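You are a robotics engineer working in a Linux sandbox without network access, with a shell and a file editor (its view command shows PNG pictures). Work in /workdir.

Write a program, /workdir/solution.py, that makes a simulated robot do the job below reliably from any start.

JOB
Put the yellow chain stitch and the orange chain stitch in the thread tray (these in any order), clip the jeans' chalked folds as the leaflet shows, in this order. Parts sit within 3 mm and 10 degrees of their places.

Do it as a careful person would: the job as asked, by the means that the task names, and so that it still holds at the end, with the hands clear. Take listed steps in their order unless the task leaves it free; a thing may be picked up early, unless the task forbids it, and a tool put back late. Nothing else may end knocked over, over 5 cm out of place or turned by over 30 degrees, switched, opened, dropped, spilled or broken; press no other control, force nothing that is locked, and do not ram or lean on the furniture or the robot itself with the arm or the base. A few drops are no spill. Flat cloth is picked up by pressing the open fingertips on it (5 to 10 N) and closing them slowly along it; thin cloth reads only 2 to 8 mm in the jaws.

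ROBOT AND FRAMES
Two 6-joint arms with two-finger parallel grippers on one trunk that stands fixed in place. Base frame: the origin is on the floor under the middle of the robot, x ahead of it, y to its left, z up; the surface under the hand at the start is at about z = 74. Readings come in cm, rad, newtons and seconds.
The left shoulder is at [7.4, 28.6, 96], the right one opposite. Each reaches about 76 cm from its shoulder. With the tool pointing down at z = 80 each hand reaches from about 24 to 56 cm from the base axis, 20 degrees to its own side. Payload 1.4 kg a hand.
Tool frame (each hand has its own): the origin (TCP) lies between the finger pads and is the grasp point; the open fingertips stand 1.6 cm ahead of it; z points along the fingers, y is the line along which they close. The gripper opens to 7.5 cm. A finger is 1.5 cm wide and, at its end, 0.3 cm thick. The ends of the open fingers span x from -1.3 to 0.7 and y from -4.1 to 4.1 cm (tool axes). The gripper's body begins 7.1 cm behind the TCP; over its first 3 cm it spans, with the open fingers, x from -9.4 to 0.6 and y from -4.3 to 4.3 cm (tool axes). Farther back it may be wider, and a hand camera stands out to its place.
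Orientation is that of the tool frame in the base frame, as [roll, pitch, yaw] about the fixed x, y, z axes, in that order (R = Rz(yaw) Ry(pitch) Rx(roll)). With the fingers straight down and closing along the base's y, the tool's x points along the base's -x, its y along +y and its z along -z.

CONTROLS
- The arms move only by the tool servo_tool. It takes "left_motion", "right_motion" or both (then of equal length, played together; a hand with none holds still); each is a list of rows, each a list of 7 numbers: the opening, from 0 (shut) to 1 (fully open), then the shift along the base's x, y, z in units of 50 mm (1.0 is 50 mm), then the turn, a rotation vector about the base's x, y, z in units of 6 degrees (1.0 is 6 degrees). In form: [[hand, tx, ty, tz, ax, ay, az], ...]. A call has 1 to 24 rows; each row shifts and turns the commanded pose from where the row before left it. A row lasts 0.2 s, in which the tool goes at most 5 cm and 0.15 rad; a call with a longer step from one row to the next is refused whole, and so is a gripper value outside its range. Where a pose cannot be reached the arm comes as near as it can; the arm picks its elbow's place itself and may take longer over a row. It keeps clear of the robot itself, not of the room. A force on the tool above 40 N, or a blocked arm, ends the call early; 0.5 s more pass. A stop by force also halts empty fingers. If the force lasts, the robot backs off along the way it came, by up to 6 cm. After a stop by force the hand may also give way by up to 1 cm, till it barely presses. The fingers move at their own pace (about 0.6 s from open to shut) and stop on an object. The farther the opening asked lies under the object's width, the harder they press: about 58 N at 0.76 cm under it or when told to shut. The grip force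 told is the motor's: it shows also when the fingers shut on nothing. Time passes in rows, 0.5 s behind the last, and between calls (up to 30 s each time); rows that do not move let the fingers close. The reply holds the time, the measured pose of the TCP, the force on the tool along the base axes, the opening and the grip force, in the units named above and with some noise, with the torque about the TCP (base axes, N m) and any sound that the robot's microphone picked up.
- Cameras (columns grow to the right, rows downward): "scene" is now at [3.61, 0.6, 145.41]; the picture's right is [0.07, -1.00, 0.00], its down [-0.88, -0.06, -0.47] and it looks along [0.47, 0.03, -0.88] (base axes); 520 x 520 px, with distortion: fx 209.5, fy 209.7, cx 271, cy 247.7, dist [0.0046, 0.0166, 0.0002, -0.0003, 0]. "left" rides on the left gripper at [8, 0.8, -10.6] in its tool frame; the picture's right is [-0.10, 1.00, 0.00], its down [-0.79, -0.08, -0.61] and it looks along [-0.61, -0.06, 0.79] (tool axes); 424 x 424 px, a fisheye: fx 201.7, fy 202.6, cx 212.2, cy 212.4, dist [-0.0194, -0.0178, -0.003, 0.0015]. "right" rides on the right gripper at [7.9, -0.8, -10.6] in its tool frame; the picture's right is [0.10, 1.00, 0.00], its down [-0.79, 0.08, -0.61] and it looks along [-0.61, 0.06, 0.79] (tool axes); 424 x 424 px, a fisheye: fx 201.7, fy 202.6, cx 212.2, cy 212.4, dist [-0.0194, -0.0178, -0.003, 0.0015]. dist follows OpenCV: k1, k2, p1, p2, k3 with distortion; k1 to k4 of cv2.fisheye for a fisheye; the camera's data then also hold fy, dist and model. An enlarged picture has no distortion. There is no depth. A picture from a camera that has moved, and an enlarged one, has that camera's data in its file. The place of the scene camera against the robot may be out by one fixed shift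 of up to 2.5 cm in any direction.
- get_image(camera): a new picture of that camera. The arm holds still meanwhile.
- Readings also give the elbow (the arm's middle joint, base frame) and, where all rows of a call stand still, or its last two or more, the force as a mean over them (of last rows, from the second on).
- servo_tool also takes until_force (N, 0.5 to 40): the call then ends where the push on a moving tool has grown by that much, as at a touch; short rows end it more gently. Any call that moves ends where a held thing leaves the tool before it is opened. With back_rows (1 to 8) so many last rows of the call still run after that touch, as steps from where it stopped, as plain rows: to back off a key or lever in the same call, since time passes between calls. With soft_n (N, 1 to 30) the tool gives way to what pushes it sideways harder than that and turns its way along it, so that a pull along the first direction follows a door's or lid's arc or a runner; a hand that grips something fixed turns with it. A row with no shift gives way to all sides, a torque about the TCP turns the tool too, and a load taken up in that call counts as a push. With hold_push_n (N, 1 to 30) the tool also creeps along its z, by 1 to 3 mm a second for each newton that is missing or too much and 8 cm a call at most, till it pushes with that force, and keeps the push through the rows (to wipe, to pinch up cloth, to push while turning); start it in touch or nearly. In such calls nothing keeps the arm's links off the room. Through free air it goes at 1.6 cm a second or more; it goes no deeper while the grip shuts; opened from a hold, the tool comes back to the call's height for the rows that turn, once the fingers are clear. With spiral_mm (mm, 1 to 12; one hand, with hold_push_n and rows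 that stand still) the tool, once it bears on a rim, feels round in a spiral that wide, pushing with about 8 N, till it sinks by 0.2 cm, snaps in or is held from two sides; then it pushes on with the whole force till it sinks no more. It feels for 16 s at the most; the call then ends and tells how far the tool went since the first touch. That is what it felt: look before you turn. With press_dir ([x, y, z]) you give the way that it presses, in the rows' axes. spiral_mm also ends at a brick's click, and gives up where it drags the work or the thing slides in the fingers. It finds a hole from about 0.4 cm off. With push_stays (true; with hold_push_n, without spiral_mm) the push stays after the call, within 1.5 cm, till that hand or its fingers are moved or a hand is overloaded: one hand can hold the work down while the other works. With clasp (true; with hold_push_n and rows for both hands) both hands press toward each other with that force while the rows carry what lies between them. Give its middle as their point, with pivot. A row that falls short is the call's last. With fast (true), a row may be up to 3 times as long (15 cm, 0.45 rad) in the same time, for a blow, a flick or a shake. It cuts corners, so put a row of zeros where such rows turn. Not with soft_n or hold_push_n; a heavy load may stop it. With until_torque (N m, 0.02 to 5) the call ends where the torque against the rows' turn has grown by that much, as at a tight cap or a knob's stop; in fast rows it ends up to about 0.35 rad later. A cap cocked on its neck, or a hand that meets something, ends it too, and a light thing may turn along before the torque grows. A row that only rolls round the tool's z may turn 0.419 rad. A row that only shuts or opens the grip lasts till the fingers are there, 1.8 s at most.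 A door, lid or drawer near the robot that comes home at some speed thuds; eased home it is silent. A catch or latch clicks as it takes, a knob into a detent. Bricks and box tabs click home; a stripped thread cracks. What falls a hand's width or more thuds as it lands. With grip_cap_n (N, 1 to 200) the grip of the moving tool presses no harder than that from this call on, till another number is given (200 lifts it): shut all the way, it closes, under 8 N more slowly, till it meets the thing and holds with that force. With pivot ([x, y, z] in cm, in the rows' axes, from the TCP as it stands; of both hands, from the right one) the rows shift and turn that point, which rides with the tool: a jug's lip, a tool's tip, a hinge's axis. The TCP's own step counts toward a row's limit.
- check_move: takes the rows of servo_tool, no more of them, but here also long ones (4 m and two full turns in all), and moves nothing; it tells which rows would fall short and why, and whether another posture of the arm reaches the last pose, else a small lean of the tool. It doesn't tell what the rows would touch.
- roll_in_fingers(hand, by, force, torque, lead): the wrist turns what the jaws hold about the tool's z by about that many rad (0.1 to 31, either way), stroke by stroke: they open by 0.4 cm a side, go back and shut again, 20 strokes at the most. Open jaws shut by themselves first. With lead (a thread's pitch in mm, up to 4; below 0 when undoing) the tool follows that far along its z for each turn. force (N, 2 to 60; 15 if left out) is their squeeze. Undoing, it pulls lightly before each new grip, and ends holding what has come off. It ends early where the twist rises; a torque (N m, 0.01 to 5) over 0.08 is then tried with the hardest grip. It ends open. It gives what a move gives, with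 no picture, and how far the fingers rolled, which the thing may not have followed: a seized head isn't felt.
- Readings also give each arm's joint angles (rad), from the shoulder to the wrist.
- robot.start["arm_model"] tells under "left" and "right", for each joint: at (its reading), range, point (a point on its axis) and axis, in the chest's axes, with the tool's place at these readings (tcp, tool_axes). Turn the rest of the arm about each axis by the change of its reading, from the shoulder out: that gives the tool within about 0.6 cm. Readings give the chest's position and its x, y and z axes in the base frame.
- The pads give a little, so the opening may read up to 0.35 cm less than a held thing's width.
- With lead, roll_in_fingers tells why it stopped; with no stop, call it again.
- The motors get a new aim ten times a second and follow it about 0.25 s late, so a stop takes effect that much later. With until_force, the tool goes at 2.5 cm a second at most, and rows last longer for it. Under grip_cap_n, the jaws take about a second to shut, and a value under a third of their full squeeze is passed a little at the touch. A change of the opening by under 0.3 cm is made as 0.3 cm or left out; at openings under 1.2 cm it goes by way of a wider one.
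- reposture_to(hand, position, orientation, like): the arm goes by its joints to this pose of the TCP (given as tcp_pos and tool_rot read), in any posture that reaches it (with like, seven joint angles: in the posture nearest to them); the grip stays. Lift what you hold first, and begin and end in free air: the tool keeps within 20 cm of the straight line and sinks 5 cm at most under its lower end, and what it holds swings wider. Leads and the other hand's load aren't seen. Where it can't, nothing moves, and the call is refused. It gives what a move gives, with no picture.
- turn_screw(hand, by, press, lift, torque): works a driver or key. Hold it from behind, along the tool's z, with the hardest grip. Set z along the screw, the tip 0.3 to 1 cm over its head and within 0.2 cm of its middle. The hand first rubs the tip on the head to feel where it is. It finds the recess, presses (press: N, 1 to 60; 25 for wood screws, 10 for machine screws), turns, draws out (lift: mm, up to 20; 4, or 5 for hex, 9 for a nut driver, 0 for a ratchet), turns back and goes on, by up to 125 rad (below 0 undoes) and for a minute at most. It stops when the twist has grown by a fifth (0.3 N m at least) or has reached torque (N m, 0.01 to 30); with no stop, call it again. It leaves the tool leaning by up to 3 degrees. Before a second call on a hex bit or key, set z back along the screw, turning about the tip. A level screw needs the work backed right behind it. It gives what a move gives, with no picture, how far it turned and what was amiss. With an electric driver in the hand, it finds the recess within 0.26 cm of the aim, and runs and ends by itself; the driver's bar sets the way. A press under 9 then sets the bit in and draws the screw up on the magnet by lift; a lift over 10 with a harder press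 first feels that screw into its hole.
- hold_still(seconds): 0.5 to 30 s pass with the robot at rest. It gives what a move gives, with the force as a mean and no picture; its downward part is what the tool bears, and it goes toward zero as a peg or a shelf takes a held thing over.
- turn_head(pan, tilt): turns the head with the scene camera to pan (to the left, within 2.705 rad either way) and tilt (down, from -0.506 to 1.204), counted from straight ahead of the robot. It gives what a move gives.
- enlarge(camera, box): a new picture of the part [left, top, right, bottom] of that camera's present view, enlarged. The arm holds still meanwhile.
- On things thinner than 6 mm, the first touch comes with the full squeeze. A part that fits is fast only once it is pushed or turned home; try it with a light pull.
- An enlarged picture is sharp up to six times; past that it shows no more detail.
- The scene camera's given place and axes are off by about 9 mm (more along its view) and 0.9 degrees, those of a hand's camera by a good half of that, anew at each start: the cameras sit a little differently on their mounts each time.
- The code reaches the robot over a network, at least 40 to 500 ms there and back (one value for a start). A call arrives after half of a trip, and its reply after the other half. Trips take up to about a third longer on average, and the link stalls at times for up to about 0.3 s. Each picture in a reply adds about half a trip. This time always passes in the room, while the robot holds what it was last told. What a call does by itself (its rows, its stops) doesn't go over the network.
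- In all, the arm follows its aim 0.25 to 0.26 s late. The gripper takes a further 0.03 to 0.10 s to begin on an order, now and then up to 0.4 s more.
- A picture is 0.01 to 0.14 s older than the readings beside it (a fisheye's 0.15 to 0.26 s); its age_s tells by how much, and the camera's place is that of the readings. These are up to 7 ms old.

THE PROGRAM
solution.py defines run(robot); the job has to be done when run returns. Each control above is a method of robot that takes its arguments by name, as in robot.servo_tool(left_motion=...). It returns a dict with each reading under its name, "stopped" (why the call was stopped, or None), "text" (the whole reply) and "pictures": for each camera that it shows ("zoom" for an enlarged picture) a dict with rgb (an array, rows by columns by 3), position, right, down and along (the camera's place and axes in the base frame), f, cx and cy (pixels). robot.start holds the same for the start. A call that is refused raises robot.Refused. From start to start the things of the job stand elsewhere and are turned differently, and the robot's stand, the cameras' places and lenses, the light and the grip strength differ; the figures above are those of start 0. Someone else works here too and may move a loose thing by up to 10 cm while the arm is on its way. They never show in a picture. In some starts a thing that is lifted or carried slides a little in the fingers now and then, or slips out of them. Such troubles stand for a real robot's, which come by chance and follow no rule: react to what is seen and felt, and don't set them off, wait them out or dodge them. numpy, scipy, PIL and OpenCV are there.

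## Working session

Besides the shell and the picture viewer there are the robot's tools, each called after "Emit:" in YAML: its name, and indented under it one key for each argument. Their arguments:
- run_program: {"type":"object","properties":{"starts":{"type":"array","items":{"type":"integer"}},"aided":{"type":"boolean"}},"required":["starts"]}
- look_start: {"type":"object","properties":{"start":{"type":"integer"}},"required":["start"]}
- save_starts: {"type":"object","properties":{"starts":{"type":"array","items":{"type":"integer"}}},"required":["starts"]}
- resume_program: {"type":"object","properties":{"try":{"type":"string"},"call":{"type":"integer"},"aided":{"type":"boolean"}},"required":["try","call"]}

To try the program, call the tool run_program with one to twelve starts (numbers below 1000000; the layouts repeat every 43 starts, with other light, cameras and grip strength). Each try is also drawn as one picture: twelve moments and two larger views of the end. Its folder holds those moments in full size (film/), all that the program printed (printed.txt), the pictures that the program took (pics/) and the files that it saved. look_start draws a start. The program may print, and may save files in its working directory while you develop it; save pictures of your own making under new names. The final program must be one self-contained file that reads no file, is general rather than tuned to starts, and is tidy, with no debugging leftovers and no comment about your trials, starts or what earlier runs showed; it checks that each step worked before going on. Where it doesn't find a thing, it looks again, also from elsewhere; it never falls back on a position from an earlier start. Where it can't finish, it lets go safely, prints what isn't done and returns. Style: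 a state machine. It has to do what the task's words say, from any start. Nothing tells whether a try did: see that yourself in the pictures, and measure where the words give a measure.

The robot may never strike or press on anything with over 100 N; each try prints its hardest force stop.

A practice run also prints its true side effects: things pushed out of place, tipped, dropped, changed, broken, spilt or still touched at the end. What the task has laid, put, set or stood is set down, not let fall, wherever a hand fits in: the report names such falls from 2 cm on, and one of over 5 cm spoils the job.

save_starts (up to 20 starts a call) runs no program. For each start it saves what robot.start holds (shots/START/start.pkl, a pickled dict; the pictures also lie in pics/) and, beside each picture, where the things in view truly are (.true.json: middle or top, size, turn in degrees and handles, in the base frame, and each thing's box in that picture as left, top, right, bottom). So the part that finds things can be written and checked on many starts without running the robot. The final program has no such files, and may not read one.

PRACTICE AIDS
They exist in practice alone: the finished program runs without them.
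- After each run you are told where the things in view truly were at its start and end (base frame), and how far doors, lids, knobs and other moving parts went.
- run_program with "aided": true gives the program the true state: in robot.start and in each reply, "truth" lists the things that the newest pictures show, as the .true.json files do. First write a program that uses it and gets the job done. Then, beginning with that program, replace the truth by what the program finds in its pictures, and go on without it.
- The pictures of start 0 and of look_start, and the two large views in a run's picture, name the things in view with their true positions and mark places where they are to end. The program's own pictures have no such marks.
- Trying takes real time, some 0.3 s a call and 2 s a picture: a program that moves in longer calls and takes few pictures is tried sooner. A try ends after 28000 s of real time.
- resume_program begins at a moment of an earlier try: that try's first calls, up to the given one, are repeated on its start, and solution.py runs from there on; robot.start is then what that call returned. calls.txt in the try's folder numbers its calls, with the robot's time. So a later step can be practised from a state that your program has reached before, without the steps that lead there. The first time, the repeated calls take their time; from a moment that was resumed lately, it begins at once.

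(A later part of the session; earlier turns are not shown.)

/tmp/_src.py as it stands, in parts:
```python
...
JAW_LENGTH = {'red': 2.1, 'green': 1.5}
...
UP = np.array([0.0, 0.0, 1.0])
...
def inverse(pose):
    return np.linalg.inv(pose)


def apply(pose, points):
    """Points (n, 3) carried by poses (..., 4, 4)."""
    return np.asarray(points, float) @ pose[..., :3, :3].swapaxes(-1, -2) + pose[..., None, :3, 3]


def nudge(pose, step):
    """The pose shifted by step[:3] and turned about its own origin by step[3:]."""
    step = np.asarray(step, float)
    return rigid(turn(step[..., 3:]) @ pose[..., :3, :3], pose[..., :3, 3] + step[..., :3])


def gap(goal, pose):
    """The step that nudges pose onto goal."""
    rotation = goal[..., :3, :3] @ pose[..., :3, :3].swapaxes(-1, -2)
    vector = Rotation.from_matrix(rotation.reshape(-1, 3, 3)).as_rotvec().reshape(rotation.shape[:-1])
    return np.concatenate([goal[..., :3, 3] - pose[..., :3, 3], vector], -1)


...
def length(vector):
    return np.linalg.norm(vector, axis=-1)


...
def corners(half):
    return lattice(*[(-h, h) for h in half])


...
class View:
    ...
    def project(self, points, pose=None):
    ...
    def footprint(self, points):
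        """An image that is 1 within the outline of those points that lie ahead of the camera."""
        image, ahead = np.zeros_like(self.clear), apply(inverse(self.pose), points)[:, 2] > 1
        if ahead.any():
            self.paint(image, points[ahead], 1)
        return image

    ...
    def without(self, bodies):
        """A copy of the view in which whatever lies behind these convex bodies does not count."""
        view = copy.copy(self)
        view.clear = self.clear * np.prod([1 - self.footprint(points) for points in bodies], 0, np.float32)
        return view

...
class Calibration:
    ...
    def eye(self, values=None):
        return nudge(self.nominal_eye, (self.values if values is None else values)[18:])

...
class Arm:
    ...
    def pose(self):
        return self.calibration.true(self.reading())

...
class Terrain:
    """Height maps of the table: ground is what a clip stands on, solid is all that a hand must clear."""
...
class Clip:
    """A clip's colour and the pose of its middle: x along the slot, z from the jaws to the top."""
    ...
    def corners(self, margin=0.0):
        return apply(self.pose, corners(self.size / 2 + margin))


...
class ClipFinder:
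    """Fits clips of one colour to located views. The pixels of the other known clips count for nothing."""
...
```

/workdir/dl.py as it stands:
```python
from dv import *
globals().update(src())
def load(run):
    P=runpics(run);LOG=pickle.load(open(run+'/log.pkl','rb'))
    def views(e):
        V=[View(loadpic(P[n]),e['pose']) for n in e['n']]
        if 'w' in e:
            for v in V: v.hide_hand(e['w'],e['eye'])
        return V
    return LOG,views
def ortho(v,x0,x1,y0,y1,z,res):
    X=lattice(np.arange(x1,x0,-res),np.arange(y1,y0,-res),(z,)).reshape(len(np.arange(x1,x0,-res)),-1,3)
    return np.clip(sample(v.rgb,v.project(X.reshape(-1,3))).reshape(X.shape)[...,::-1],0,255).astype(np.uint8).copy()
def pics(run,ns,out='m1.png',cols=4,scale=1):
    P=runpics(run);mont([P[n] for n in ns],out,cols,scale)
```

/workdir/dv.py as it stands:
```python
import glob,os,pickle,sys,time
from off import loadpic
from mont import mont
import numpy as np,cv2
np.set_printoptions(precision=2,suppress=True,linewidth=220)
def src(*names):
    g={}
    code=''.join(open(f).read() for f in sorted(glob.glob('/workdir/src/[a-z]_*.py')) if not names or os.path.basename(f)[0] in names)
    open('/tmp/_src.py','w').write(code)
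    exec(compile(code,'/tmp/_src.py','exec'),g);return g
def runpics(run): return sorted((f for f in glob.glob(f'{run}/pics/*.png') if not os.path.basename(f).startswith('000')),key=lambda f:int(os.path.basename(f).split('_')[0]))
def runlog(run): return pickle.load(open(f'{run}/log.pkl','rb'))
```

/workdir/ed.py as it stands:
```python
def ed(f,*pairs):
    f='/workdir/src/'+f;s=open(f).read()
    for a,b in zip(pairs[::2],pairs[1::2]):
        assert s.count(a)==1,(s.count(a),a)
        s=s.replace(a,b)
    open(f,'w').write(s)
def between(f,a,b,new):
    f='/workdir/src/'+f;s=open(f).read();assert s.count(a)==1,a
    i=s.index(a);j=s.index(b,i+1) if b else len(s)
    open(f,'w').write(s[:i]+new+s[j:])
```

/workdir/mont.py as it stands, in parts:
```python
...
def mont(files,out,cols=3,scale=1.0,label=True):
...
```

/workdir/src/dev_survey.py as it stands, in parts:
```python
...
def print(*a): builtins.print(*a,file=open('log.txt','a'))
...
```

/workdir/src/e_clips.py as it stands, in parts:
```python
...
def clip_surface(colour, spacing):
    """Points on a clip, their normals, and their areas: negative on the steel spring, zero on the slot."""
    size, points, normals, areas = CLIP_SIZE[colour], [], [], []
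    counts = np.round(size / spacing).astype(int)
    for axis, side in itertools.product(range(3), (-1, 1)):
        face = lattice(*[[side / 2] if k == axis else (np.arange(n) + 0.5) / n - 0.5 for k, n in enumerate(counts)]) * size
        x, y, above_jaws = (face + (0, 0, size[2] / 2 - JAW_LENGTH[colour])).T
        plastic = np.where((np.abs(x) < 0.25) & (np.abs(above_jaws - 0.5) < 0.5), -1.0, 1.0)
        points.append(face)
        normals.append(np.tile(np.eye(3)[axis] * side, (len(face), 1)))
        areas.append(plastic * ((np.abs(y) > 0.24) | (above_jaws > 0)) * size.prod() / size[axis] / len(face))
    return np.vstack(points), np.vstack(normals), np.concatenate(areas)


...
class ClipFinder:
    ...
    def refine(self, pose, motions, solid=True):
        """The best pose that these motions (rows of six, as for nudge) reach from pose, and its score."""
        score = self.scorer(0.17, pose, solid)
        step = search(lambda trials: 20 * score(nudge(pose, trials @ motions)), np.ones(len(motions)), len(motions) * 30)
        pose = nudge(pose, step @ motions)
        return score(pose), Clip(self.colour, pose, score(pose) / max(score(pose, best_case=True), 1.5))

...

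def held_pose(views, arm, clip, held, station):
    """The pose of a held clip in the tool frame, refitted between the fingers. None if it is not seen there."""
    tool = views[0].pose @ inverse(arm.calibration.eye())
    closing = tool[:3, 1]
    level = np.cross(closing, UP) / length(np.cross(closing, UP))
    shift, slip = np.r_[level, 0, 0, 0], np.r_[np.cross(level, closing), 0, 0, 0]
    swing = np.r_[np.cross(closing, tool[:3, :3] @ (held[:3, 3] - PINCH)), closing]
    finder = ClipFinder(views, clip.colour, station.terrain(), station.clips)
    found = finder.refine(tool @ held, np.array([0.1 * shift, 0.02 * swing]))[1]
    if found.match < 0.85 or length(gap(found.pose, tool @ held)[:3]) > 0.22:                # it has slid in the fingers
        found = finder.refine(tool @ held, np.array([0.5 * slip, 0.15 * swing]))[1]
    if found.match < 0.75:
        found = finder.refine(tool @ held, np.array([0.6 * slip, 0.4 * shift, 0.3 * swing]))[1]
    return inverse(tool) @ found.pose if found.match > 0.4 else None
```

```bash
cd /workdir; L=runs/018_start0/log.txt; awk '/ find_thread/{f=1} /find_clips/{exit} f' $L | cut -c1-150 | grep -v 'look left'; echo; grep -E 'CHECK|grasp|_clip t=|EXC|!!' $L | awk '{printf "%s | ", $0} /CHECK/{print ""}' | sed 's/_clip t=[0-9]*//g; s/  */ /g' | cut -c1-420
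```

```text
44 find_thread t=76
45       play 19 [-0.26 17.17 89.07] h-90 t10 lead [ 0.06  0.11 -0.23] slack 7.8
49   strands n56 out56 [-3.2 11.3 75.2]..[-1.  16.5 78.4] n53 out53 [ 1.  11.3 75.2]..[ 3.3 16.5 78.4]
49 reach_thread t=84
50       play 7 [-2.91 16.28 80.79] h-87 t30 lead [-0.17 -0.01 -0.06] slack 8.0
53   grasp left [-3.08 16.27 77.23] h-86 t30 w 0.0 cost -3.3 cpu 0.3
53 pinch_thread t=89
54       play 7 [-3.02 16.24 77.22] h-86 t30 lead [-0.06  0.03  0.01] slack 9.8
55   grip 0 -> 0.0 [-3.02 16.24 77.18] h-86 t30
55 pull_thread t=93
57       play 33 [-0.03 38.86 80.53] h-86 t5 lead [ 0.04  0.11 -0.03] slack 3.1
57 lay_thread t=102
58       play 23 [  5.51  30.9  101.96] h0 t15 lead [-0.01  0.1   0.03] slack 2.2
62       play 46 [-8.28 31.17 77.39] h0 t5 lead [-0.21 -0.17 -0.08] slack 2.0
63   grip 3.2 -> 3.19 [-8.42 31.09 77.27] h0 t5
64       play 8 [-8.56 31.09 83.06] h0 t4 lead [ 0.06 -0.09  0.24] slack 12.2
64 find_thread t=131
65       play 22 [-0.16 17.53 88.66] h-90 t10 lead [-0.04 -0.25  0.18] slack 7.8
69   strands n53 out53 [ 1.  11.3 75.2]..[ 3.4 16.5 78.4]
69 reach_thread t=138
70       play 7 [ 3.06 16.11 80.92] h-96 t30 lead [ 0.03  0.15 -0.19] slack 6.8
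73   grasp left [ 3.09 16.26 77.22] h-96 t30 w 0.0 cost -3.4 cpu 0.3
73 pinch_thread t=143
74       play 7 [ 3.32 16.23 77.66] h-96 t30 lead [-0.23  0.03 -0.44] slack 6.8
75     shift [-0.23  0.03 -0.43] -> [ 3.11 16.36 76.96] lead [-0.25 -0.07 -0.17] F [0.3, 0.1, 0.3] w 2.2
76     shift [-0.02 -0.1   0.26] -> [ 3.03 16.2  76.96] lead [-0.19 -0.01  0.09] F [-3.1, 0.5, 0.5] w 2.2
77     shift [0.06 0.06 0.26] -> [ 2.91 16.3  77.  ] lead [-0.01 -0.05  0.31] F [1.3, -0.7, -0.7] w 2.2
78     shift [ 0.19 -0.04  0.22] -> [ 3.09 16.32 77.22] lead [ 0.   -0.11  0.31] F [1.1, 0.1, -0.5] w 2.2
79   grip 0 -> 0.0 [ 3.16 16.24 77.23] h-96 t30
79 pull_thread t=153
81       play 33 [ 0.18 38.95 80.33] h-96 t-5 lead [-0.17  0.02  0.16] slack 1.6
81 lay_thread t=161
82       play 23 [  5.69  30.29 101.84] h-0 t15 lead [-0.2  -0.3   0.16] slack 1.6
87       play 46 [-8.21 30.06 77.58] h0 t5 lead [-0.29 -0.06 -0.28] slack 2.1
88   grip 3.2 -> 3.19 [-8.24 30.07 77.49] h0 t5
89       play 8 [-8.46 29.96 83.2 ] h0 t5 lead [-0.04  0.04  0.1 ] slack 12.0
89 find_thread t=195
90       play 22 [-0.12 17.35 88.9 ] h-90 t10 lead [-0.07 -0.07 -0.05] slack 7.8
94   strands n102 out0 [-4.7 26.6 75.4]..[ 9.8 30.2 75.4]
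94 find_thread t=202
95       play 7 [-0.16 27.99 89.75] h-90 t0 lead [-0.03  0.09  0.05] slack 7.0
99   again tray [ 0. 30.  0.]
99   strands n298 out0 [-10.1  26.6  75.4]..[11.9 34.2 76.1]
99 find_thread t=207
101       play 40 [ 0.37 31.83 89.93] h79 t-0 lead [-0.04  0.06 -0.12] slack 6.3
105   again tray [ 0. 30.  0.]
105   strands n303 out0 [-10.   26.6  75.4]..[11.9 34.  76. ]

53 grasp left [-3.08 16.27 77.23] h-86 t30 w 0.0 cost -3.3 cpu 0.3 | 73 grasp left [ 3.09 16.26 77.22] h-96 t30 w 0.0 cost -3.4 cpu 0.3 | 137 choose | 137 grasp left [-10.41 -24.96 79.37] h-179 t-18 w 1.1 cost 2.1 cpu 0.4 | 137 reach | 144 grasp left [-10.38 -24.93 79.37] h-180 t-18 w 1.1 cost 2.2 cpu 0.5 | 144 grip | 152 carry | 154 aim | 164 set | 179 check | 187 CHECK red [ 0.03 12.08 79.95] S90/1 m0.95 m0.99 plac
187 choose | 187 grasp left [ -5.49 -24.99 79.37] h-178 t-18 w 1.1 cost 2.5 cpu 0.3 | 187 reach | 193 grasp left [ -5.42 -24.95 79.37] h-180 t-18 w 1.1 cost 2.5 cpu 0.4 | 193 grip | 201 carry | 203 aim | 219 set | 233 check | 240 CHECK red [-0.01 7.92 79.94] S90/1 m0.94 m0.98 placed [0, 1] TRUE [ 0. 7.9 80. ] yaw 89 tilt 0 | 
240 choose | 240 grasp right [ 4.66 -24.98 79.43] h2 t18 w 1.1 cost 2.2 cpu 0.2 | 240 reach | 245 grasp right [ 4.68 -24.94 79.43] h0 t18 w 1.1 cost 2.2 cpu 0.4 | 245 grip | 250 carry | 252 aim | 259 set | 273 check | 281 CHECK red [ 0.11 3.84 79.85] S90/1 m0.97 m0.97 placed [0, 1] TRUE [ 0. 3.8 80. ] yaw 90 tilt 0 | 
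281 choose | 281 grasp left [ 0.12 3.96 82.09] h-90 t12 w 1.1 cost 1.9 cpu 0.1 | 281 reach | 288 grasp left [-0.01 4.09 82.25] h-87 t12 w 1.1 cost 2.0 cpu 0.6 | 288 grip | 296 carry | 297 aim | 314 set | 329 check | 336 CHECK red [-0.01 3.78 79.99] S90/1 m0.98 m0.98 placed [0, 1, 2] TRUE [ 0. 3.7 80. ] yaw 90 tilt 0 | 
336 choose | 336 grasp right [ 9.68 -24.97 79.43] h2 t18 w 1.1 cost 2.0 cpu 0.1 | 336 reach | 341 grasp right [ 9.62 -24.95 79.43] h0 t18 w 1.1 cost 2.1 cpu 0.5 | 341 grip | 344 carry | 346 aim | 357 set | 371 check | 378 CHECK red [ 0.12 -0.47 79.83] S90/0 m0.96 m0.97 placed [0, 1, 2, 3] TRUE [ 0. -0.5 80. ] yaw 90 tilt 0 | 
378 choose | 378 grasp right [ -0.25 -24.96 79.43] h2 t18 w 1.1 cost 2.0 cpu 0.1 | 378 reach | 382 grasp right [ -0.35 -24.96 79.43] h0 t18 w 1.1 cost 2.1 cpu 0.5 | 382 grip | 385 carry | 387 aim | 395 set | 409 check | 416 CHECK red [ 0.11 -4.67 79.85] S91/0 m0.96 m0.98 placed [0, 1, 2, 3, 4] TRUE [ 0. -4.7 80. ] yaw 90 tilt 0 | 
416 choose | 416 grasp left [ -2.69 -29.09 78.3 ] h-84 t36 w 1.3 cost 4.9 cpu 0.2 | 416 reach | 423 grasp left [ -2.64 -29.05 78.3 ] h-87 t36 w 1.3 cost 5.3 cpu 0.5 | 423 grip | 431 carry | 433 aim | 448 set | 461 check | 468 CHECK green [ 7.79 12.27 79.45] S89/0 m0.94 m0.97 placed [0, 1, 2, 3, 4, 5] TRUE [ 7.8 12.3 79.5] yaw -90 tilt 0 | 
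468 choose | 468 grasp right [ -1.81 -40.98 77.4 ] h23 t36 w 1.1 cost 4.1 cpu 0.2 | 468 reach | 473 grasp right [ -1.78 -40.97 77.4 ] h24 t36 w 1.1 cost 4.2 cpu 0.4 | 473 grip | 475 carry | 477 aim | 492 choose | 492 grasp left [ 7.7 7.33 81.25] h-91 t12 w 1.1 cost 1.9 cpu 0.1 | 492 reach | 497 grasp left [ 7.73 7.47 81.25] h-90 t12 w 1.1 cost 2.0 cpu 0.6 | 497 grip | 505 carry | 506 aim | 510 carry | 511 aim | 529 s
549 choose | 549 grasp left [ 7.8 8.17 81.18] h-91 t14 w 1.1 cost 1.9 cpu 0.1 | 549 reach | 553 grasp left [ 7.82 8.22 81.25] h-89 t12 w 1.1 cost 2.1 cpu 0.6 | 553 grip | 557 carry | 558 aim | 561 carry | 562 aim | 589 set | 602 check | 610 CHECK green [ 7.82 8.04 79.43] S89/2 m0.96 m0.95 placed [0, 1, 2, 3, 4, 5] TRUE [ 7.8 8.1 79.5] yaw -91 tilt 0 | 
610 choose | 610 grasp left [ 7.81 8.23 81.17] h-91 t14 w 1.1 cost 1.9 cpu 0.1 | 610 reach | 614 grasp left [ 7.81 8.3 81.25] h-90 t12 w 1.1 cost 2.0 cpu 0.6 | 614 grip | 618 carry | 619 aim | 623 carry | 624 aim | 638 set | 651 check | 658 CHECK green [ 7.82 7.96 79.4 ] S89/2 m0.95 m0.96 placed [0, 1, 2, 3, 4, 5] TRUE [ 7.8 8. 79.5] yaw -90 tilt 0 | 
658 choose | 658 grasp left [ 7.82 8.14 81.15] h-91 t14 w 1.1 cost 1.9 cpu 0.1 | 658 reach | 662 grasp left [ 7.81 8.22 81.25] h-90 t12 w 1.1 cost 2.1 cpu 0.7 | 662 grip | 669 carry | 670 aim | 673 carry | 674 aim | 
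```

```bash
cd /workdir; L=runs/018_start0/log.txt; awk '$1>=240 && $1<=281' $L | cut -c1-170; echo ......; awk '$1>=473 && $1<=600' $L | cut -c1-170 | grep -v 'look '
```

```text
240   look left pics [79, 80] OK pred [-0.04 -0.   -0.02  0.07 -0.23 -0.17] jeans [-0.01  0.07  0.01] tries 1
240   CHECK red [-0.01  7.92 79.94] S90/1 m0.94 m0.98 placed [0, 1] TRUE [ 0.   7.9 80. ] yaw 89 tilt 0
240 choose_clip t=425
240   grasp right [  4.66 -24.98  79.43] h2 t18 w 1.1 cost 2.2 cpu 0.2
240 reach_clip t=425
241       play 20 [-12.64  36.97 101.18] h29 t16 lead [-0.28  0.04 -0.13] slack 4.8
242       play 19 [  4.58 -25.22  83.09] h1 t18 lead [ 0.08  0.25 -0.16] slack 4.9
245   look right pics [81, 82] OK pred [-0.01 -0.09 -0.    0.05  0.02 -0.07] jeans [-0.01  0.07  0.01] tries 1
245   refit True red [  4.92 -24.94  77.2 ] S0/0 m0.97 TRUE [  5.  -25.   77.2] yaw 0 tilt 0
245   grasp right [  4.68 -24.94  79.43] h0 t18 w 1.1 cost 2.2 cpu 0.4
245 grip_clip t=437
246       play 7 [  4.84 -24.78  79.57] h1 t19 lead [-0.16 -0.18 -0.16] slack 15.0
247     shift [-0.17 -0.17 -0.15] -> [  4.64 -24.88  79.35] lead [-0.13 -0.23 -0.08] F [0.3, -0.1, 0.9] w 2.53
248     shift [ 0.03 -0.06  0.07] -> [  4.64 -24.88  79.34] lead [-0.1  -0.3   0.01] F [-1.0, -0.5, 1.2] w 2.53
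249     shift [ 0.03 -0.06  0.08] -> [  4.66 -24.97  79.35] lead [-0.09 -0.27  0.08] F [0.5, 0.3, -0.3] w 2.53
250   grip 0 -> 1.06 [  4.67 -25.02  79.35] h1 t18
250 carry_clip t=446
252       play 31 [ 0.17  3.48 84.79] h90 t19 lead [-0.17 -0.07 -0.15] slack 2.2
252   goal red [-0.01  3.65 80.  ] S90/0 m1.00
252 aim_clip t=454
255   look right pics [83, 84] OK pred [-0.02 -0.15 -0.2  -0.42 -0.2   0.14] jeans [-0.01  0.08  0.01] tries 1
255   held [0.39 0.   1.99] change [-0.05  0.   -0.13 -0.   -0.86  0.  ] at [ 0.15  3.52 82.5 ] m0.54 TRUE [ 0.1  3.5 82.5] yaw 90 tilt 1
256     shift [-0.17  0.11 -0.  ] -> [-0.   3.4 84.5] lead [-0.02 -0.02  0.01] F [1.0, 0.0, 0.0] w 1.06
259   look right pics [85, 86] OK pred [-0.   -0.13 -0.09 -0.17 -0.17  0.05] jeans [-0.02  0.08  0.01] tries 1
259   held [0.51 0.   1.93] change [ 0.12  0.   -0.05 -0.   -3.61  0.  ] at [ 0.02  3.5  82.49] m0.63 TRUE [-0.1  3.6 82.4] yaw 90 tilt 1
259 set_clip t=459
260     shift [-0.02 -0.01 -0.35] -> [-0.07  3.37 84.13] lead [ 0.06 -0.01  0.01] F [1.5, 0.6, -0.4] w 1.06
261     shift [ 0.03 -0.   -0.35] -> [-0.1   3.32 83.67] lead [0.11 0.03 0.13] F [0.6, 1.1, 0.3] w 1.06
262     shift [ 0.05  0.03 -0.35] -> [ 0.01  3.38 83.56] lead [ 0.05 -0.   -0.12] F [0.0, -0.3, 0.4] w 1.06
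263     shift [-0.02 -0.01 -0.35] -> [ 0.01  3.43 83.24] lead [ 0.03 -0.07 -0.15] F [-1.1, -1.4, 0.7] w 1.06
264     shift [-0.02 -0.05 -0.35] -> [ 0.04  3.43 82.77] lead [-0.02 -0.12 -0.03] F [1.1, 0.6, 1.0] w 1.06
265     shift [-0.04 -0.05 -0.35] -> [ 0.13  3.3  82.31] lead [-0.17 -0.06  0.08] F [2.0, 2.8, 1.6] w 1.06
266     shift [-0.1   0.02 -0.35] -> [-0.02  3.42 82.04] lead [-0.11 -0.17  0.  ] F [1.8, 1.8, 3.1] w 1.06
267     shift [-0.02 -0.05 -0.35] -> [-0.02  3.41 82.02] lead [-0.13 -0.21 -0.34] F [1.4, 1.0, 2.4] w 1.06
268     shift [-0.02 -0.06 -0.35] -> [-0.02  3.4  82.  ] lead [-0.16 -0.26 -0.67] F [0.7, 1.4, 2.7] w 1.06
269     shift [-0.02 -0.06 -0.35] -> [ 0.    3.38 81.98] lead [-0.21 -0.3  -1.01] F [0.6, 0.6, 3.0] w 1.06
270     shift [-0.05 -0.05 -0.35] -> [-0.07  3.46 81.89] lead [-0.18 -0.44 -1.28] F [1.2, 0.0, 7.0] w 1.06
271     shift [0.  0.  0.9] -> [-0.01  3.39 82.04] lead [-0.25 -0.36 -0.52] F [-1.5, -1.2, 1.1] w 1.06
272   grip 2.5 -> 2.44 [-0.14  3.26 81.82] h90 t19
273       play 8 [-0.27  3.17 85.74] h90 t19 lead [0.13 0.07 0.61] slack 2.6
273 check_clip t=478
276   look right pics [87, 88] OK pred [ 0.06 -0.09 -0.06 -0.18 -0.03  0.05] jeans [-0.03  0.08  0.02] tries 1
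277       play 18 [-0.54  4.19 89.13] h20 t20 lead [ 0.07 -0.06 -0.14] slack 1.9
281   look right pics [89, 90] OK pred [-0.19 -0.06 -0.13 -0.04 -0.09 -0.02] jeans [-0.02  0.08  0.02] tries 1
281   CHECK red [ 0.11  3.84 79.85] S90/1 m0.97 m0.97 placed [0, 1] TRUE [ 0.   3.8 80. ] yaw 90 tilt 0
281 choose_clip t=488
281   grasp left [ 0.12  3.96 82.09] h-90 t12 w 1.1 cost 1.9 cpu 0.1
281 reach_clip t=488
......
473   refit True green [ -1.26 -40.74  75.8 ] S24/0 m0.95 TRUE [ -1.2 -40.8  75.8] yaw -157 tilt 0
473   grasp right [ -1.78 -40.97  77.4 ] h24 t36 w 1.1 cost 4.2 cpu 0.4
473 grip_clip t=780
474       play 7 [ -1.8  -40.96  77.4 ] h24 t36 lead [ 0.02 -0.01 -0.01] slack 7.8
475   grip 0 -> 1.06 [ -1.87 -40.85  77.26] h24 t36
475 carry_clip t=786
477       play 44 [ 8.    6.93 82.85] h90 t36 lead [-0.21 -0.17 -0.11] slack -0.0
477   goal green [ 7.79  7.37 79.5 ] S90/0 m1.00
477 aim_clip t=796
480   held NONE
480 recover t=797
482   grip 2.46 -> 2.46 [ 7.82  6.57 81.08] h90 t36
483       play 7 [ 7.03  5.94 85.15] h89 t35 lead [0.2  0.09 0.11] slack -0.0
483 find_clips t=804
485       play 41 [-12.57 -47.97 100.49] h-32 t12 lead [0.24 0.03 0.25] slack -0.0
488   overview [139, 140, 141] True [ 0.01  0.02  0.01 -0.02  0.   -0.  ] tries 1
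488   unseen green [ 7.72  7.24 79.5 ] S95/0 m0.88 TRUE [ 7.8  7.2 79.5] yaw -90 tilt 0
488 inspect_clips t=814
489       play 23 [ 7.89  7.26 89.  ] h30 t15 lead [-0.02 -0.18 -0.04] slack 4.8
492   refit True green [ 7.7  7.2 79.5] S89/0 m0.94 TRUE [ 7.8  7.2 79.5] yaw -90 tilt 0
492 inspect_clips t=824
492 choose_clip t=824
492   grasp left [ 7.7   7.33 81.25] h-91 t12 w 1.1 cost 1.9 cpu 0.1
492 reach_clip t=824
494       play 29 [ 7.72  7.28 84.7 ] h-90 t12 lead [-0.01  0.05  0.05] slack 5.6
497   refit True green [ 7.73  7.33 79.5 ] S90/0 m0.95 TRUE [ 7.8  7.2 79.5] yaw -90 tilt 0
497   grasp left [ 7.73  7.47 81.25] h-90 t12 w 1.1 cost 2.0 cpu 0.6
497 grip_clip t=834
498       play 7 [ 7.86  7.37 81.37] h-90 t12 lead [-0.13  0.1  -0.12] slack 6.2
499     shift [-0.13  0.1  -0.12] -> [ 7.69  7.48 81.12] lead [-0.09  0.09  0.01] F [-0.4, -0.3, 0.1] w 2.42
500     shift [ 0.04 -0.01  0.13] -> [ 7.64  7.48 81.1 ] lead [0.   0.08 0.15] F [1.0, -0.7, 0.1] w 2.42
501     shift [ 0.09 -0.01  0.15] -> [ 7.68  7.5  81.26] lead [0.05 0.05 0.14] F [-2.0, 0.0, -0.4] w 2.42
502     shift [ 0.05 -0.03 -0.01] -> [ 7.69  7.51 81.26] lead [0.09 0.01 0.13] F [-1.4, 0.1, -0.5] w 2.42
503     shift [ 0.04 -0.04 -0.01] -> [ 7.86  7.47 81.32] lead [-0.03 -0.    0.05] F [-7.8, 2.0, 1.3] w 2.42
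504     shift [-0.13 -0.01 -0.07] -> [ 7.84  7.38 81.3 ] lead [-0.14  0.08  0.  ] F [0.9, -0.3, 0.8] w 2.42
505   grip 0 -> 1.06 [ 7.79  7.38 81.08] h-90 t12
505 carry_clip t=846
506       play 8 [ 7.94  7.35 83.05] h-91 t12 lead [-0.15  0.06 -0.17] slack 6.3
506   goal green [ 7.79  7.37 79.5 ] S90/0 m1.00
506 aim_clip t=849
510   held [0.26 0.   2.01] change [ -0.04   0.     0.46  -0.   -12.12   0.  ] at [ 7.89  7.1  80.97] m0.84 TRUE [ 7.9  7.1 81.4] yaw -91 tilt 1
510 carry_clip t=851
511       play 11 [ 7.72  7.11 83.33] h-90 t1 lead [ 0.06  0.02 -0.02] slack 4.2
511   goal green [ 7.79  7.37 79.5 ] S90/0 m1.00
511 aim_clip t=856
514   held [0.18 0.   2.01] change [-0.07  0.    0.    0.    0.08 -0.  ] at [ 7.72  7.31 81.31] m0.92 TRUE [ 7.8  7.4 81.8] yaw -90 tilt 11
515     shift [ 0.07  0.07 -0.01] -> [ 7.76  7.21 83.31] lead [0.04 0.02 0.  ] F [-1.6, 0.2, 0.4] w 1.06
518   held [0.1  0.   2.01] change [-0.08  0.    0.   -0.    0.23  0.  ] at [ 7.72  7.23 81.3 ] m0.95 TRUE [ 7.8  7.4 81.8] yaw -90 tilt 11
519     shift [0.07 0.15 0.  ] -> [ 7.73  7.24 83.21] lead [0.07 0.07 0.1 ] F [-2.6, 0.5, -0.3] w 1.03
520     shift [0.07 0.06 0.1 ] -> [ 7.79  7.3  83.23] lead [0.08 0.07 0.19] F [-2.4, 0.9, -0.2] w 1.03
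523   held [0.06 0.   2.01] change [-0.04  0.    0.   -0.    0.19  0.  ] at [ 7.75  7.24 81.24] m0.96 TRUE [ 7.8  7.4 81.7] yaw -90 tilt 11
524     shift [0.05 0.14 0.06] -> [ 7.76  7.33 83.28] lead [0.05 0.02 0.03] F [-2.4, 0.9, -0.7] w 1.03
525     shift [0.06 0.02 0.03] -> [ 7.89  7.29 83.44] lead [-0.02  0.08 -0.11] F [-2.0, -0.2, -0.8] w 1.03
526     shift [-0.09  0.07 -0.13] -> [ 7.8   7.36 83.22] lead [-0.02  0.08 -0.02] F [0.4, -0.5, 0.3] w 1.03
529   held [0.03 0.   2.01] change [-0.03 -0.    0.    0.    0.22 -0.  ] at [ 7.76  7.34 81.18] m0.96 TRUE [ 7.8  7.5 81.6] yaw -90 tilt 11
529 set_clip t=871
530     shift [ 0.02  0.01 -0.35] -> [ 7.83  7.37 82.99] lead [-0.04 -0.01 -0.15] F [0.4, -0.4, 0.5] w 1.03
531     shift [-0.02  0.01 -0.35] -> [ 7.81  7.39 82.65] lead [-0.03 -0.02 -0.16] F [0.5, 0.1, 0.7] w 1.03
532     shift [-0.01 -0.01 -0.35] -> [ 7.85  7.41 82.37] lead [-0.07 -0.05 -0.22] F [0.5, 0.3, 0.0] w 1.03
533     shift [-0.03 -0.02 -0.35] -> [ 7.8   7.43 82.04] lead [-0.05 -0.08 -0.24] F [0.5, 1.2, 0.7] w 1.03
534     shift [ 0.   -0.03 -0.35] -> [ 7.81  7.43 81.7 ] lead [-0.06 -0.12 -0.25] F [5.3, -3.1, 0.5] w 1.03
535     shift [-0.   -0.03 -0.35] -> [ 7.81  7.43 81.28] lead [-0.07 -0.15 -0.18] F [5.4, -2.9, -0.5] w 1.03
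536     shift [-0.01 -0.03 -0.35] -> [ 7.77  7.39 81.12] lead [-0.02 -0.14 -0.37] F [-0.2, -0.6, 1.3] w 1.03
537     shift [ 0.02 -0.02 -0.35] -> [ 7.77  7.35 81.08] lead [-0.   -0.12 -0.68] F [-0.8, 0.4, 3.1] w 1.03
538     shift [ 0.02  0.01 -0.35] -> [ 7.81  7.39 81.03] lead [-0.02 -0.15 -0.98] F [0.0, -0.3, 4.0] w 1.03
539     shift [-0.   -0.02 -0.35] -> [ 7.81  7.39 81.  ] lead [-0.02 -0.17 -1.3 ] F [-1.4, -0.8, 6.7] w 1.03
540     shift [0.  0.  0.9] -> [ 7.8   7.38 81.08] lead [-0.01 -0.16 -0.48] F [-0.5, -0.3, 1.6] w 1.03
541   grip 2.5 -> 2.53 [ 7.85  7.32 80.95] h-90 t1
542       play 8 [ 7.74  7.48 84.92] h-90 t1 lead [ 0.11 -0.16  0.53] slack 4.2
542 check_clip t=889
546       play 18 [ 8.27  6.98 88.18] h-20 t15 lead [-0.03  0.01 -0.09] slack 4.2
549   CHECK green [ 7.81  7.98 79.44] S89/2 m0.95 m0.96 placed [0, 1, 2, 3, 4, 5] TRUE [ 7.8  8.  79.5] yaw -90 tilt 0
549 choose_clip t=898
549   grasp left [ 7.8   8.17 81.18] h-91 t14 w 1.1 cost 1.9 cpu 0.1
549 reach_clip t=898
550       play 18 [ 7.91  8.23 85.22] h-90 t14 lead [-0.11 -0.06 -0.54] slack 6.0
553   refit True green [ 7.82  8.09 79.5 ] S91/0 m0.96 TRUE [ 7.8  8.  79.5] yaw -90 tilt 0
553   grasp left [ 7.82  8.22 81.25] h-89 t12 w 1.1 cost 2.1 cpu 0.6
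553 grip_clip t=905
554       play 7 [ 7.97  8.22 81.41] h-90 t13 lead [-0.16  0.01 -0.17] slack 6.4
555     shift [-0.15  0.02 -0.17] -> [ 7.75  8.33 81.  ] lead [-0.08 -0.09  0.08] F [-0.1, -0.1, 0.2] w 2.53
556     shift [ 0.07 -0.1   0.25] -> [ 7.79  8.23 81.21] lead [-0.06 -0.09  0.1 ] F [3.3, -0.4, -2.0] w 2.53
557   grip 0 -> 1.06 [ 7.74  8.23 81.27] h-89 t12
557 carry_clip t=912
558       play 8 [ 8.01  7.6  83.19] h-90 t13 lead [-0.23 -0.08 -0.13] slack 6.4
558   goal green [ 7.78  7.38 79.5 ] S90/0 m1.00
558 aim_clip t=915
561   held [0.14 0.   2.29] change [ -0.1    0.     0.53  -0.   -14.74  -0.  ] at [ 8.04  7.4  80.94] m0.80 TRUE [ 8.1  7.4 81.5] yaw -90 tilt 0
561 carry_clip t=916
562       play 12 [ 7.66  7.1  83.57] h-90 t-2 lead [0.12 0.05 0.01] slack 3.7
562   goal green [ 7.78  7.38 79.5 ] S90/0 m1.00
562 aim_clip t=921
566   held [0.06 0.   2.29] change [-0.08  0.   -0.    0.    0.    0.  ] at [ 7.56  7.11 81.21] m0.90 TRUE [ 7.6  7.1 81.7] yaw -91 tilt 14
567     shift [0.23 0.29 0.09] -> [ 7.63  7.18 83.4 ] lead [0.17 0.09 0.19] F [-6.2, 2.6, 0.1] w 1.06
568     shift [0.17 0.06 0.19] -> [ 7.83  7.21 83.65] lead [0.13 0.11 0.13] F [-1.4, 1.4, -0.9] w 1.06
569     shift [-0.04  0.03 -0.06] -> [ 7.92  7.24 83.61] lead [0.   0.11 0.11] F [0.2, 0.3, -0.1] w 1.06
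570     shift [-0.14  0.   -0.02] -> [ 7.8   7.27 83.43] lead [-0.    0.08  0.27] F [0.4, -0.6, -0.1] w 1.06
571     shift [ 0.01 -0.04  0.16] -> [ 7.73  7.27 83.47] lead [0.07 0.04 0.38] F [-1.3, 0.6, 0.3] w 1.06
572     shift [ 0.09 -0.04  0.12] -> [ 7.73  7.24 83.65] lead [0.16 0.03 0.32] F [-1.9, 0.0, -1.2] w 1.06
575   held [-0.04  0.    2.28] change [-0.1   0.   -0.   -0.    0.21  0.  ] at [ 7.68  7.21 81.35] m0.93 TRUE [ 7.7  7.2 81.8] yaw -91 tilt 15
576     shift [ 0.12  0.18 -0.05] -> [ 7.84  7.27 83.73] lead [-0.03  0.06 -0.15] F [-1.4, -0.8, -0.4] w 1.06
577     shift [-0.03  0.07 -0.15] -> [ 7.89  7.29 83.72] lead [-0.11  0.12 -0.29] F [0.7, -0.3, 1.1] w 1.06
578     shift [-0.09  0.06 -0.14] -> [ 7.69  7.44 83.26] lead [0.02 0.03 0.03] F [1.3, -0.4, -0.4] w 1.06
579     shift [ 0.14 -0.11  0.32] -> [ 7.92  7.26 83.73] lead [-0.09  0.09 -0.12] F [-1.1, 1.6, 0.3] w 1.06
580     shift [-0.12  0.07 -0.15] -> [ 7.79  7.37 83.47] lead [-0.06  0.06 -0.01] F [1.2, -1.4, 0.0] w 1.06
581     shift [ 0.03 -0.04  0.11] -> [ 7.83  7.33 83.61] lead [-0.08  0.06 -0.04] F [-1.8, 0.7, 0.8] w 1.06
584   held [-0.09  0.    2.28] change [-0.05  0.   -0.    0.    0.19  0.  ] at [ 7.81  7.28 81.36] m0.94 TRUE [ 7.9  7.4 81.8] yaw -91 tilt 15
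585     shift [-0.02  0.09 -0.06] -> [ 7.79  7.34 83.53] lead [0.02 0.04 0.05] F [1.6, -1.6, 0.2] w 1.06
586     shift [0.03 0.04 0.05] -> [ 7.81  7.38 83.53] lead [0.03 0.04 0.11] F [0.5, 0.1, -0.5] w 1.06
589   held [-0.17  0.    2.28] change [-0.09 -0.   -0.    0.    0.26  0.  ] at [ 7.77  7.3  81.23] m0.96 TRUE [ 7.8  7.5 81.7] yaw -91 tilt 15
589 set_clip t=948
590     shift [ 0.02  0.04 -0.35] -> [ 7.82  7.42 83.33] lead [-0.01  0.   -0.17] F [0.5, 0.3, 0.1] w 1.06
591     shift [-0.    0.02 -0.35] -> [ 7.93  7.42 83.2 ] lead [-0.12  0.03 -0.39] F [0.0, -0.2, 0.7] w 1.06
592     shift [-0.08  0.03 -0.35] -> [ 7.79  7.47 82.74] lead [-0.06  0.01 -0.27] F [-1.0, 0.0, 0.7] w 1.06
593     shift [ 0.01 -0.01 -0.35] -> [ 7.86  7.45 82.57] lead [-0.12  0.02 -0.45] F [0.3, -0.3, 0.2] w 1.06
594     shift [-0.04  0.01 -0.35] -> [ 7.82  7.5  82.23] lead [-0.13 -0.02 -0.46] F [-1.0, -1.5, 0.6] w 1.06
595     shift [-0.02 -0.02 -0.35] -> [ 7.75  7.56 81.76] lead [-0.07 -0.1  -0.34] F [-1.2, 0.7, -0.9] w 1.06
596     shift [ 0.03 -0.06 -0.35] -> [ 7.8   7.46 81.55] lead [-0.08 -0.06 -0.48] F [-0.2, -0.2, 0.8] w 1.06
597     shift [-0.01 -0.   -0.35] -> [ 7.81  7.43 81.38] lead [-0.1  -0.03 -0.66] F [-0.9, 0.3, 0.6] w 1.06
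598     shift [-0.01  0.01 -0.35] -> [ 7.82  7.38 81.36] lead [-0.12  0.03 -0.99] F [7.2, -3.9, 2.4] w 1.06
599     shift [-0.02  0.05 -0.35] -> [ 7.83  7.46 81.31] lead [-0.14 -0.   -1.29] F [1.1, -1.4, 4.4] w 1.06
600     shift [0.  0.  0.9] -> [ 7.78  7.48 81.37] lead [-0.09 -0.02 -0.45] F [-1.8, -0.9, 0.3] w 1.06
```

```bash
cd /workdir; cat > t15.py <<'EOF'
from dl import *
def wire(im,v,c,col):
    P=v.project(c.corners())
    for a in range(8):
        for b in(1,2,4):
            if a&b==0: cv2.line(im,tuple((P[a]*8).astype(int)),tuple((P[a|b]*8).astype(int)),col,1,cv2.LINE_AA,3)
def bgr(v,g=1.): return np.clip(v.rgb[...,::-1]*g,0,255).astype(np.uint8).copy()
if __name__=='__main__':
  LOG,views=load('runs/018_start0');ims=[];ev=[]
  for call,col in((157,'red'),(255,'red'),(480,'green'),(510,'green')):
    e=[e for e in LOG if e['call']>=call and e['state']=='aim_clip'][0];v=views(e)[1]
    c=Clip(col,v.pose@inverse(e['eye'])@e['held']);im=bgr(v);wire(im,v,c,(0,255,255));ims.append(im)
    F=ClipFinder([v],col,Terrain(e['frames'],e['base']),[Clip(*k) for k in e['clips']])
    im=cv2.cvtColor(((F.evidence[0]+1)*127).astype(np.uint8),cv2.COLOR_GRAY2BGR);wire(im,v,c,(0,0,255));ev.append(im)
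  mont(ims+ev,'m1.png',4,.9)
EOF
python t15.py
```

```text
(no output)
```

View /workdir/m1.png

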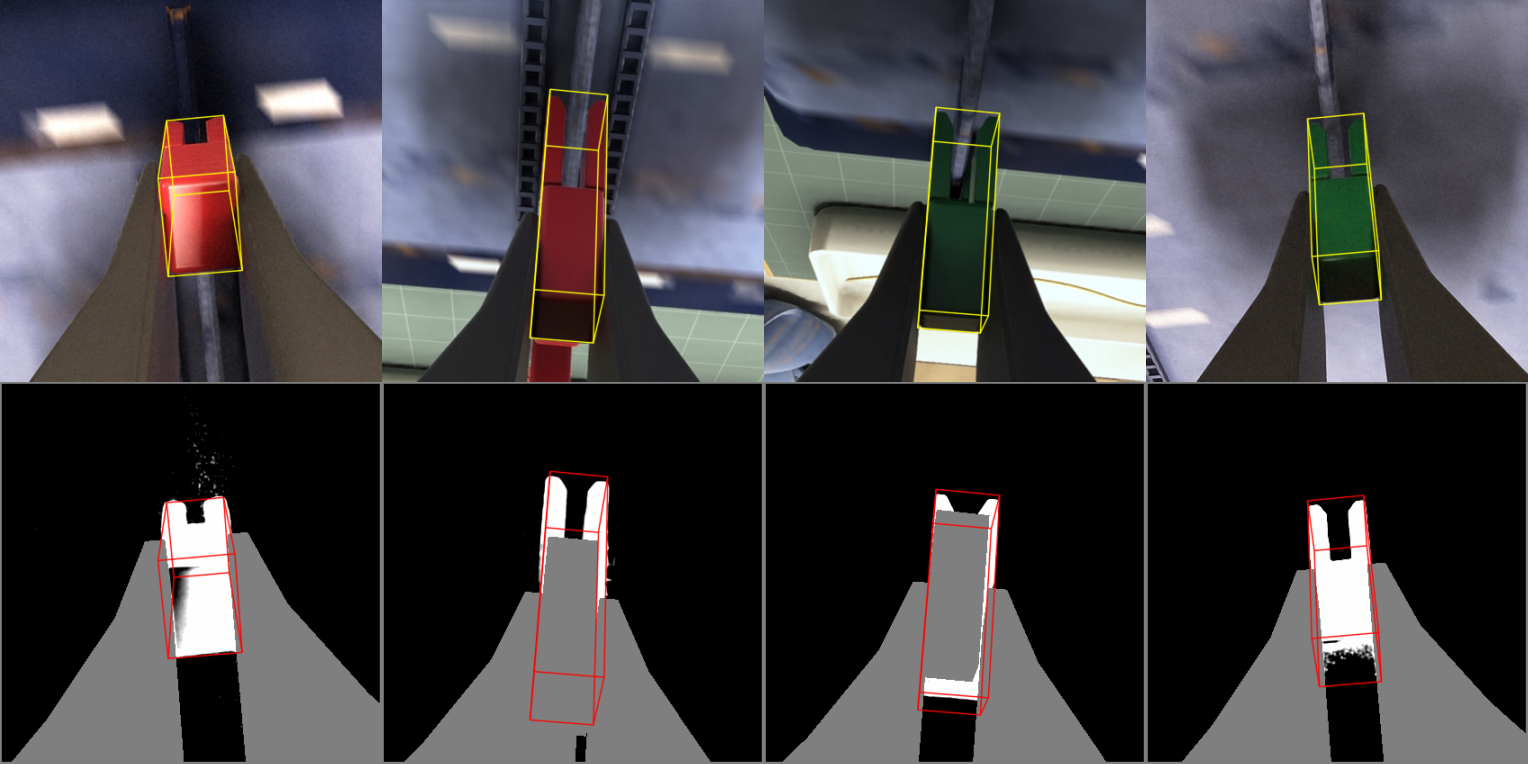

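```bash
cd /workdir; python - <<'EOF'
from ed import *
between('e_clips.py','def held_pose',None,'''def held_pose(view, arm, clip, held, terrain, others):
    """The pose of a held clip in the tool frame, refitted on the end that sticks out from the fingers.

    One camera cannot tell a level shift from a slide down the fingers. A small change is taken for the
    former, a large one for the latter.
    """
    tool = view.pose @ inverse(arm.calibration.eye())
    pose, closing = tool @ held, tool[:3, 1]
    level = np.cross(closing, UP) / length(np.cross(closing, UP))
    shaded = apply(tool, corners((0.9, 1.0, 0.9)) + (0, 0, 0.3))
    finder = ClipFinder([view.without([shaded])], clip.colour, terrain, others)
    shift = gap(finder.refine(pose, np.r_[0.25 * level, 0, 0, 0][None])[1].pose, pose)
    pose = nudge(pose, shift * np.exp(-(length(shift) / 0.22) ** 2))
    return inverse(tool) @ finder.refine(pose, np.r_[0.4 * np.cross(level, closing), 0, 0, 0][None])[1].pose
''')
ed('e_clips.py','''        areas.append(plastic * ((np.abs(y) > 0.24) | (above_jaws > 0)) * size.prod() / size[axis] / len(face))''',
'''        slot = np.where(above_jaws > 0, 0, np.where(above_jaws > 0.3 - JAW_LENGTH[colour], 0.24, 0.36))      # half its width
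        areas.append(plastic * (np.abs(y) >= slot) * size.prod() / size[axis] / len(face))''')
EOF
cat > t16.py <<'EOF'
from t15 import *
run=sys.argv[1];LOG,views=load(run);ims=[];ev=[];prev=None
class A: pass
for e in LOG:
    first=e['state']=='aim_clip' and prev!='aim_clip';prev=e['state']
    if not first: continue
    v=views(e)[1];tool=v.pose@inverse(e['eye']);p=(tool@e['held'])[:3,3]
    t=min([t for t in e['truth'] if 'clip' in t['name']],key=lambda t:length(np.array(t['centre'])-e['B']-p));tp=np.array(t['centre'])-e['B'];col=t['name'].split()[0]
    c=Clip(col,tool@e['held']);a=A();a.calibration=A();a.calibration.eye=lambda:e['eye']
    h=held_pose(v,a,c,e['held'],Terrain(e['frames'],e['base']),[Clip(*k) for k in e['clips']])
    print(e['call'],e['side'],col,'prior err',p-tp,'fit err',(tool@h)[:3,3]-tp,'tilt',t['tilt'],'toolx',tool[:3,0])
    im=bgr(v);wire(im,v,Clip(col,tool@h),(0,255,255));im[v.footprint(apply(tool, corners((0.9, 1.0, 0.9)) + (0, 0, 0.3)))>0]//=2;ims.append(im)
mont(ims[:12],'m1.png',6,.6)
EOF
python t16.py runs/018_start0
```

```text
158 left red prior err [ 0.07 -0.05 -0.13] fit err [ 0.07 -0.02 -0.11] tilt 0 toolx [0.01 0.95 0.31]
206 left red prior err [ 0.04  0.06 -0.04] fit err [0.04 0.05 0.01] tilt 1 toolx [0.01 0.95 0.31]
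255 right red prior err [ 0.05  0.01 -0.14] fit err [ 0.05  0.03 -0.11] tilt 1 toolx [-0.   -0.95 -0.31]
300 left red prior err [-0.02  0.14 -0.09] fit err [-0.02  0.09 -0.01] tilt 0 toolx [ 0.    0.98 -0.21]
350 right red prior err [ 0.08  0.04 -0.13] fit err [ 0.08  0.03 -0.11] tilt 1 toolx [-0.   -0.95 -0.31]
390 right red prior err [ 0.07 -0.1  -0.11] fit err [ 0.07 -0.07 -0.03] tilt 0 toolx [-0.   -0.95 -0.32]
436 left green prior err [-0.02 -0.04 -0.25] fit err [ 0.02 -0.04 -0.08] tilt 1 toolx [-0.8   0.01 -0.6 ]
480 right green prior err [ 0.01 -0.03 -0.15] fit err [ 0.01  0.02 -0.11] tilt 1 toolx [ 0.01 -0.8  -0.6 ]
510 left green prior err [-0.01  0.13  0.01] fit err [-0.01  0.06  0.07] tilt 1 toolx [ 0.01  0.98 -0.21]
561 left green prior err [-0.06  0.22 -0.06] fit err [-0.06  0.12  0.09] tilt 0 toolx [-0.    0.98 -0.22]
623 left green prior err [-0.06  0.15 -0.03] fit err [-0.06  0.06  0.04] tilt 0 toolx [-0.    0.98 -0.21]
673 left green prior err [-0.05  0.2  -0.02] fit err [-0.05  0.1   0.13] tilt 0 toolx [-0.    0.98 -0.21]
```

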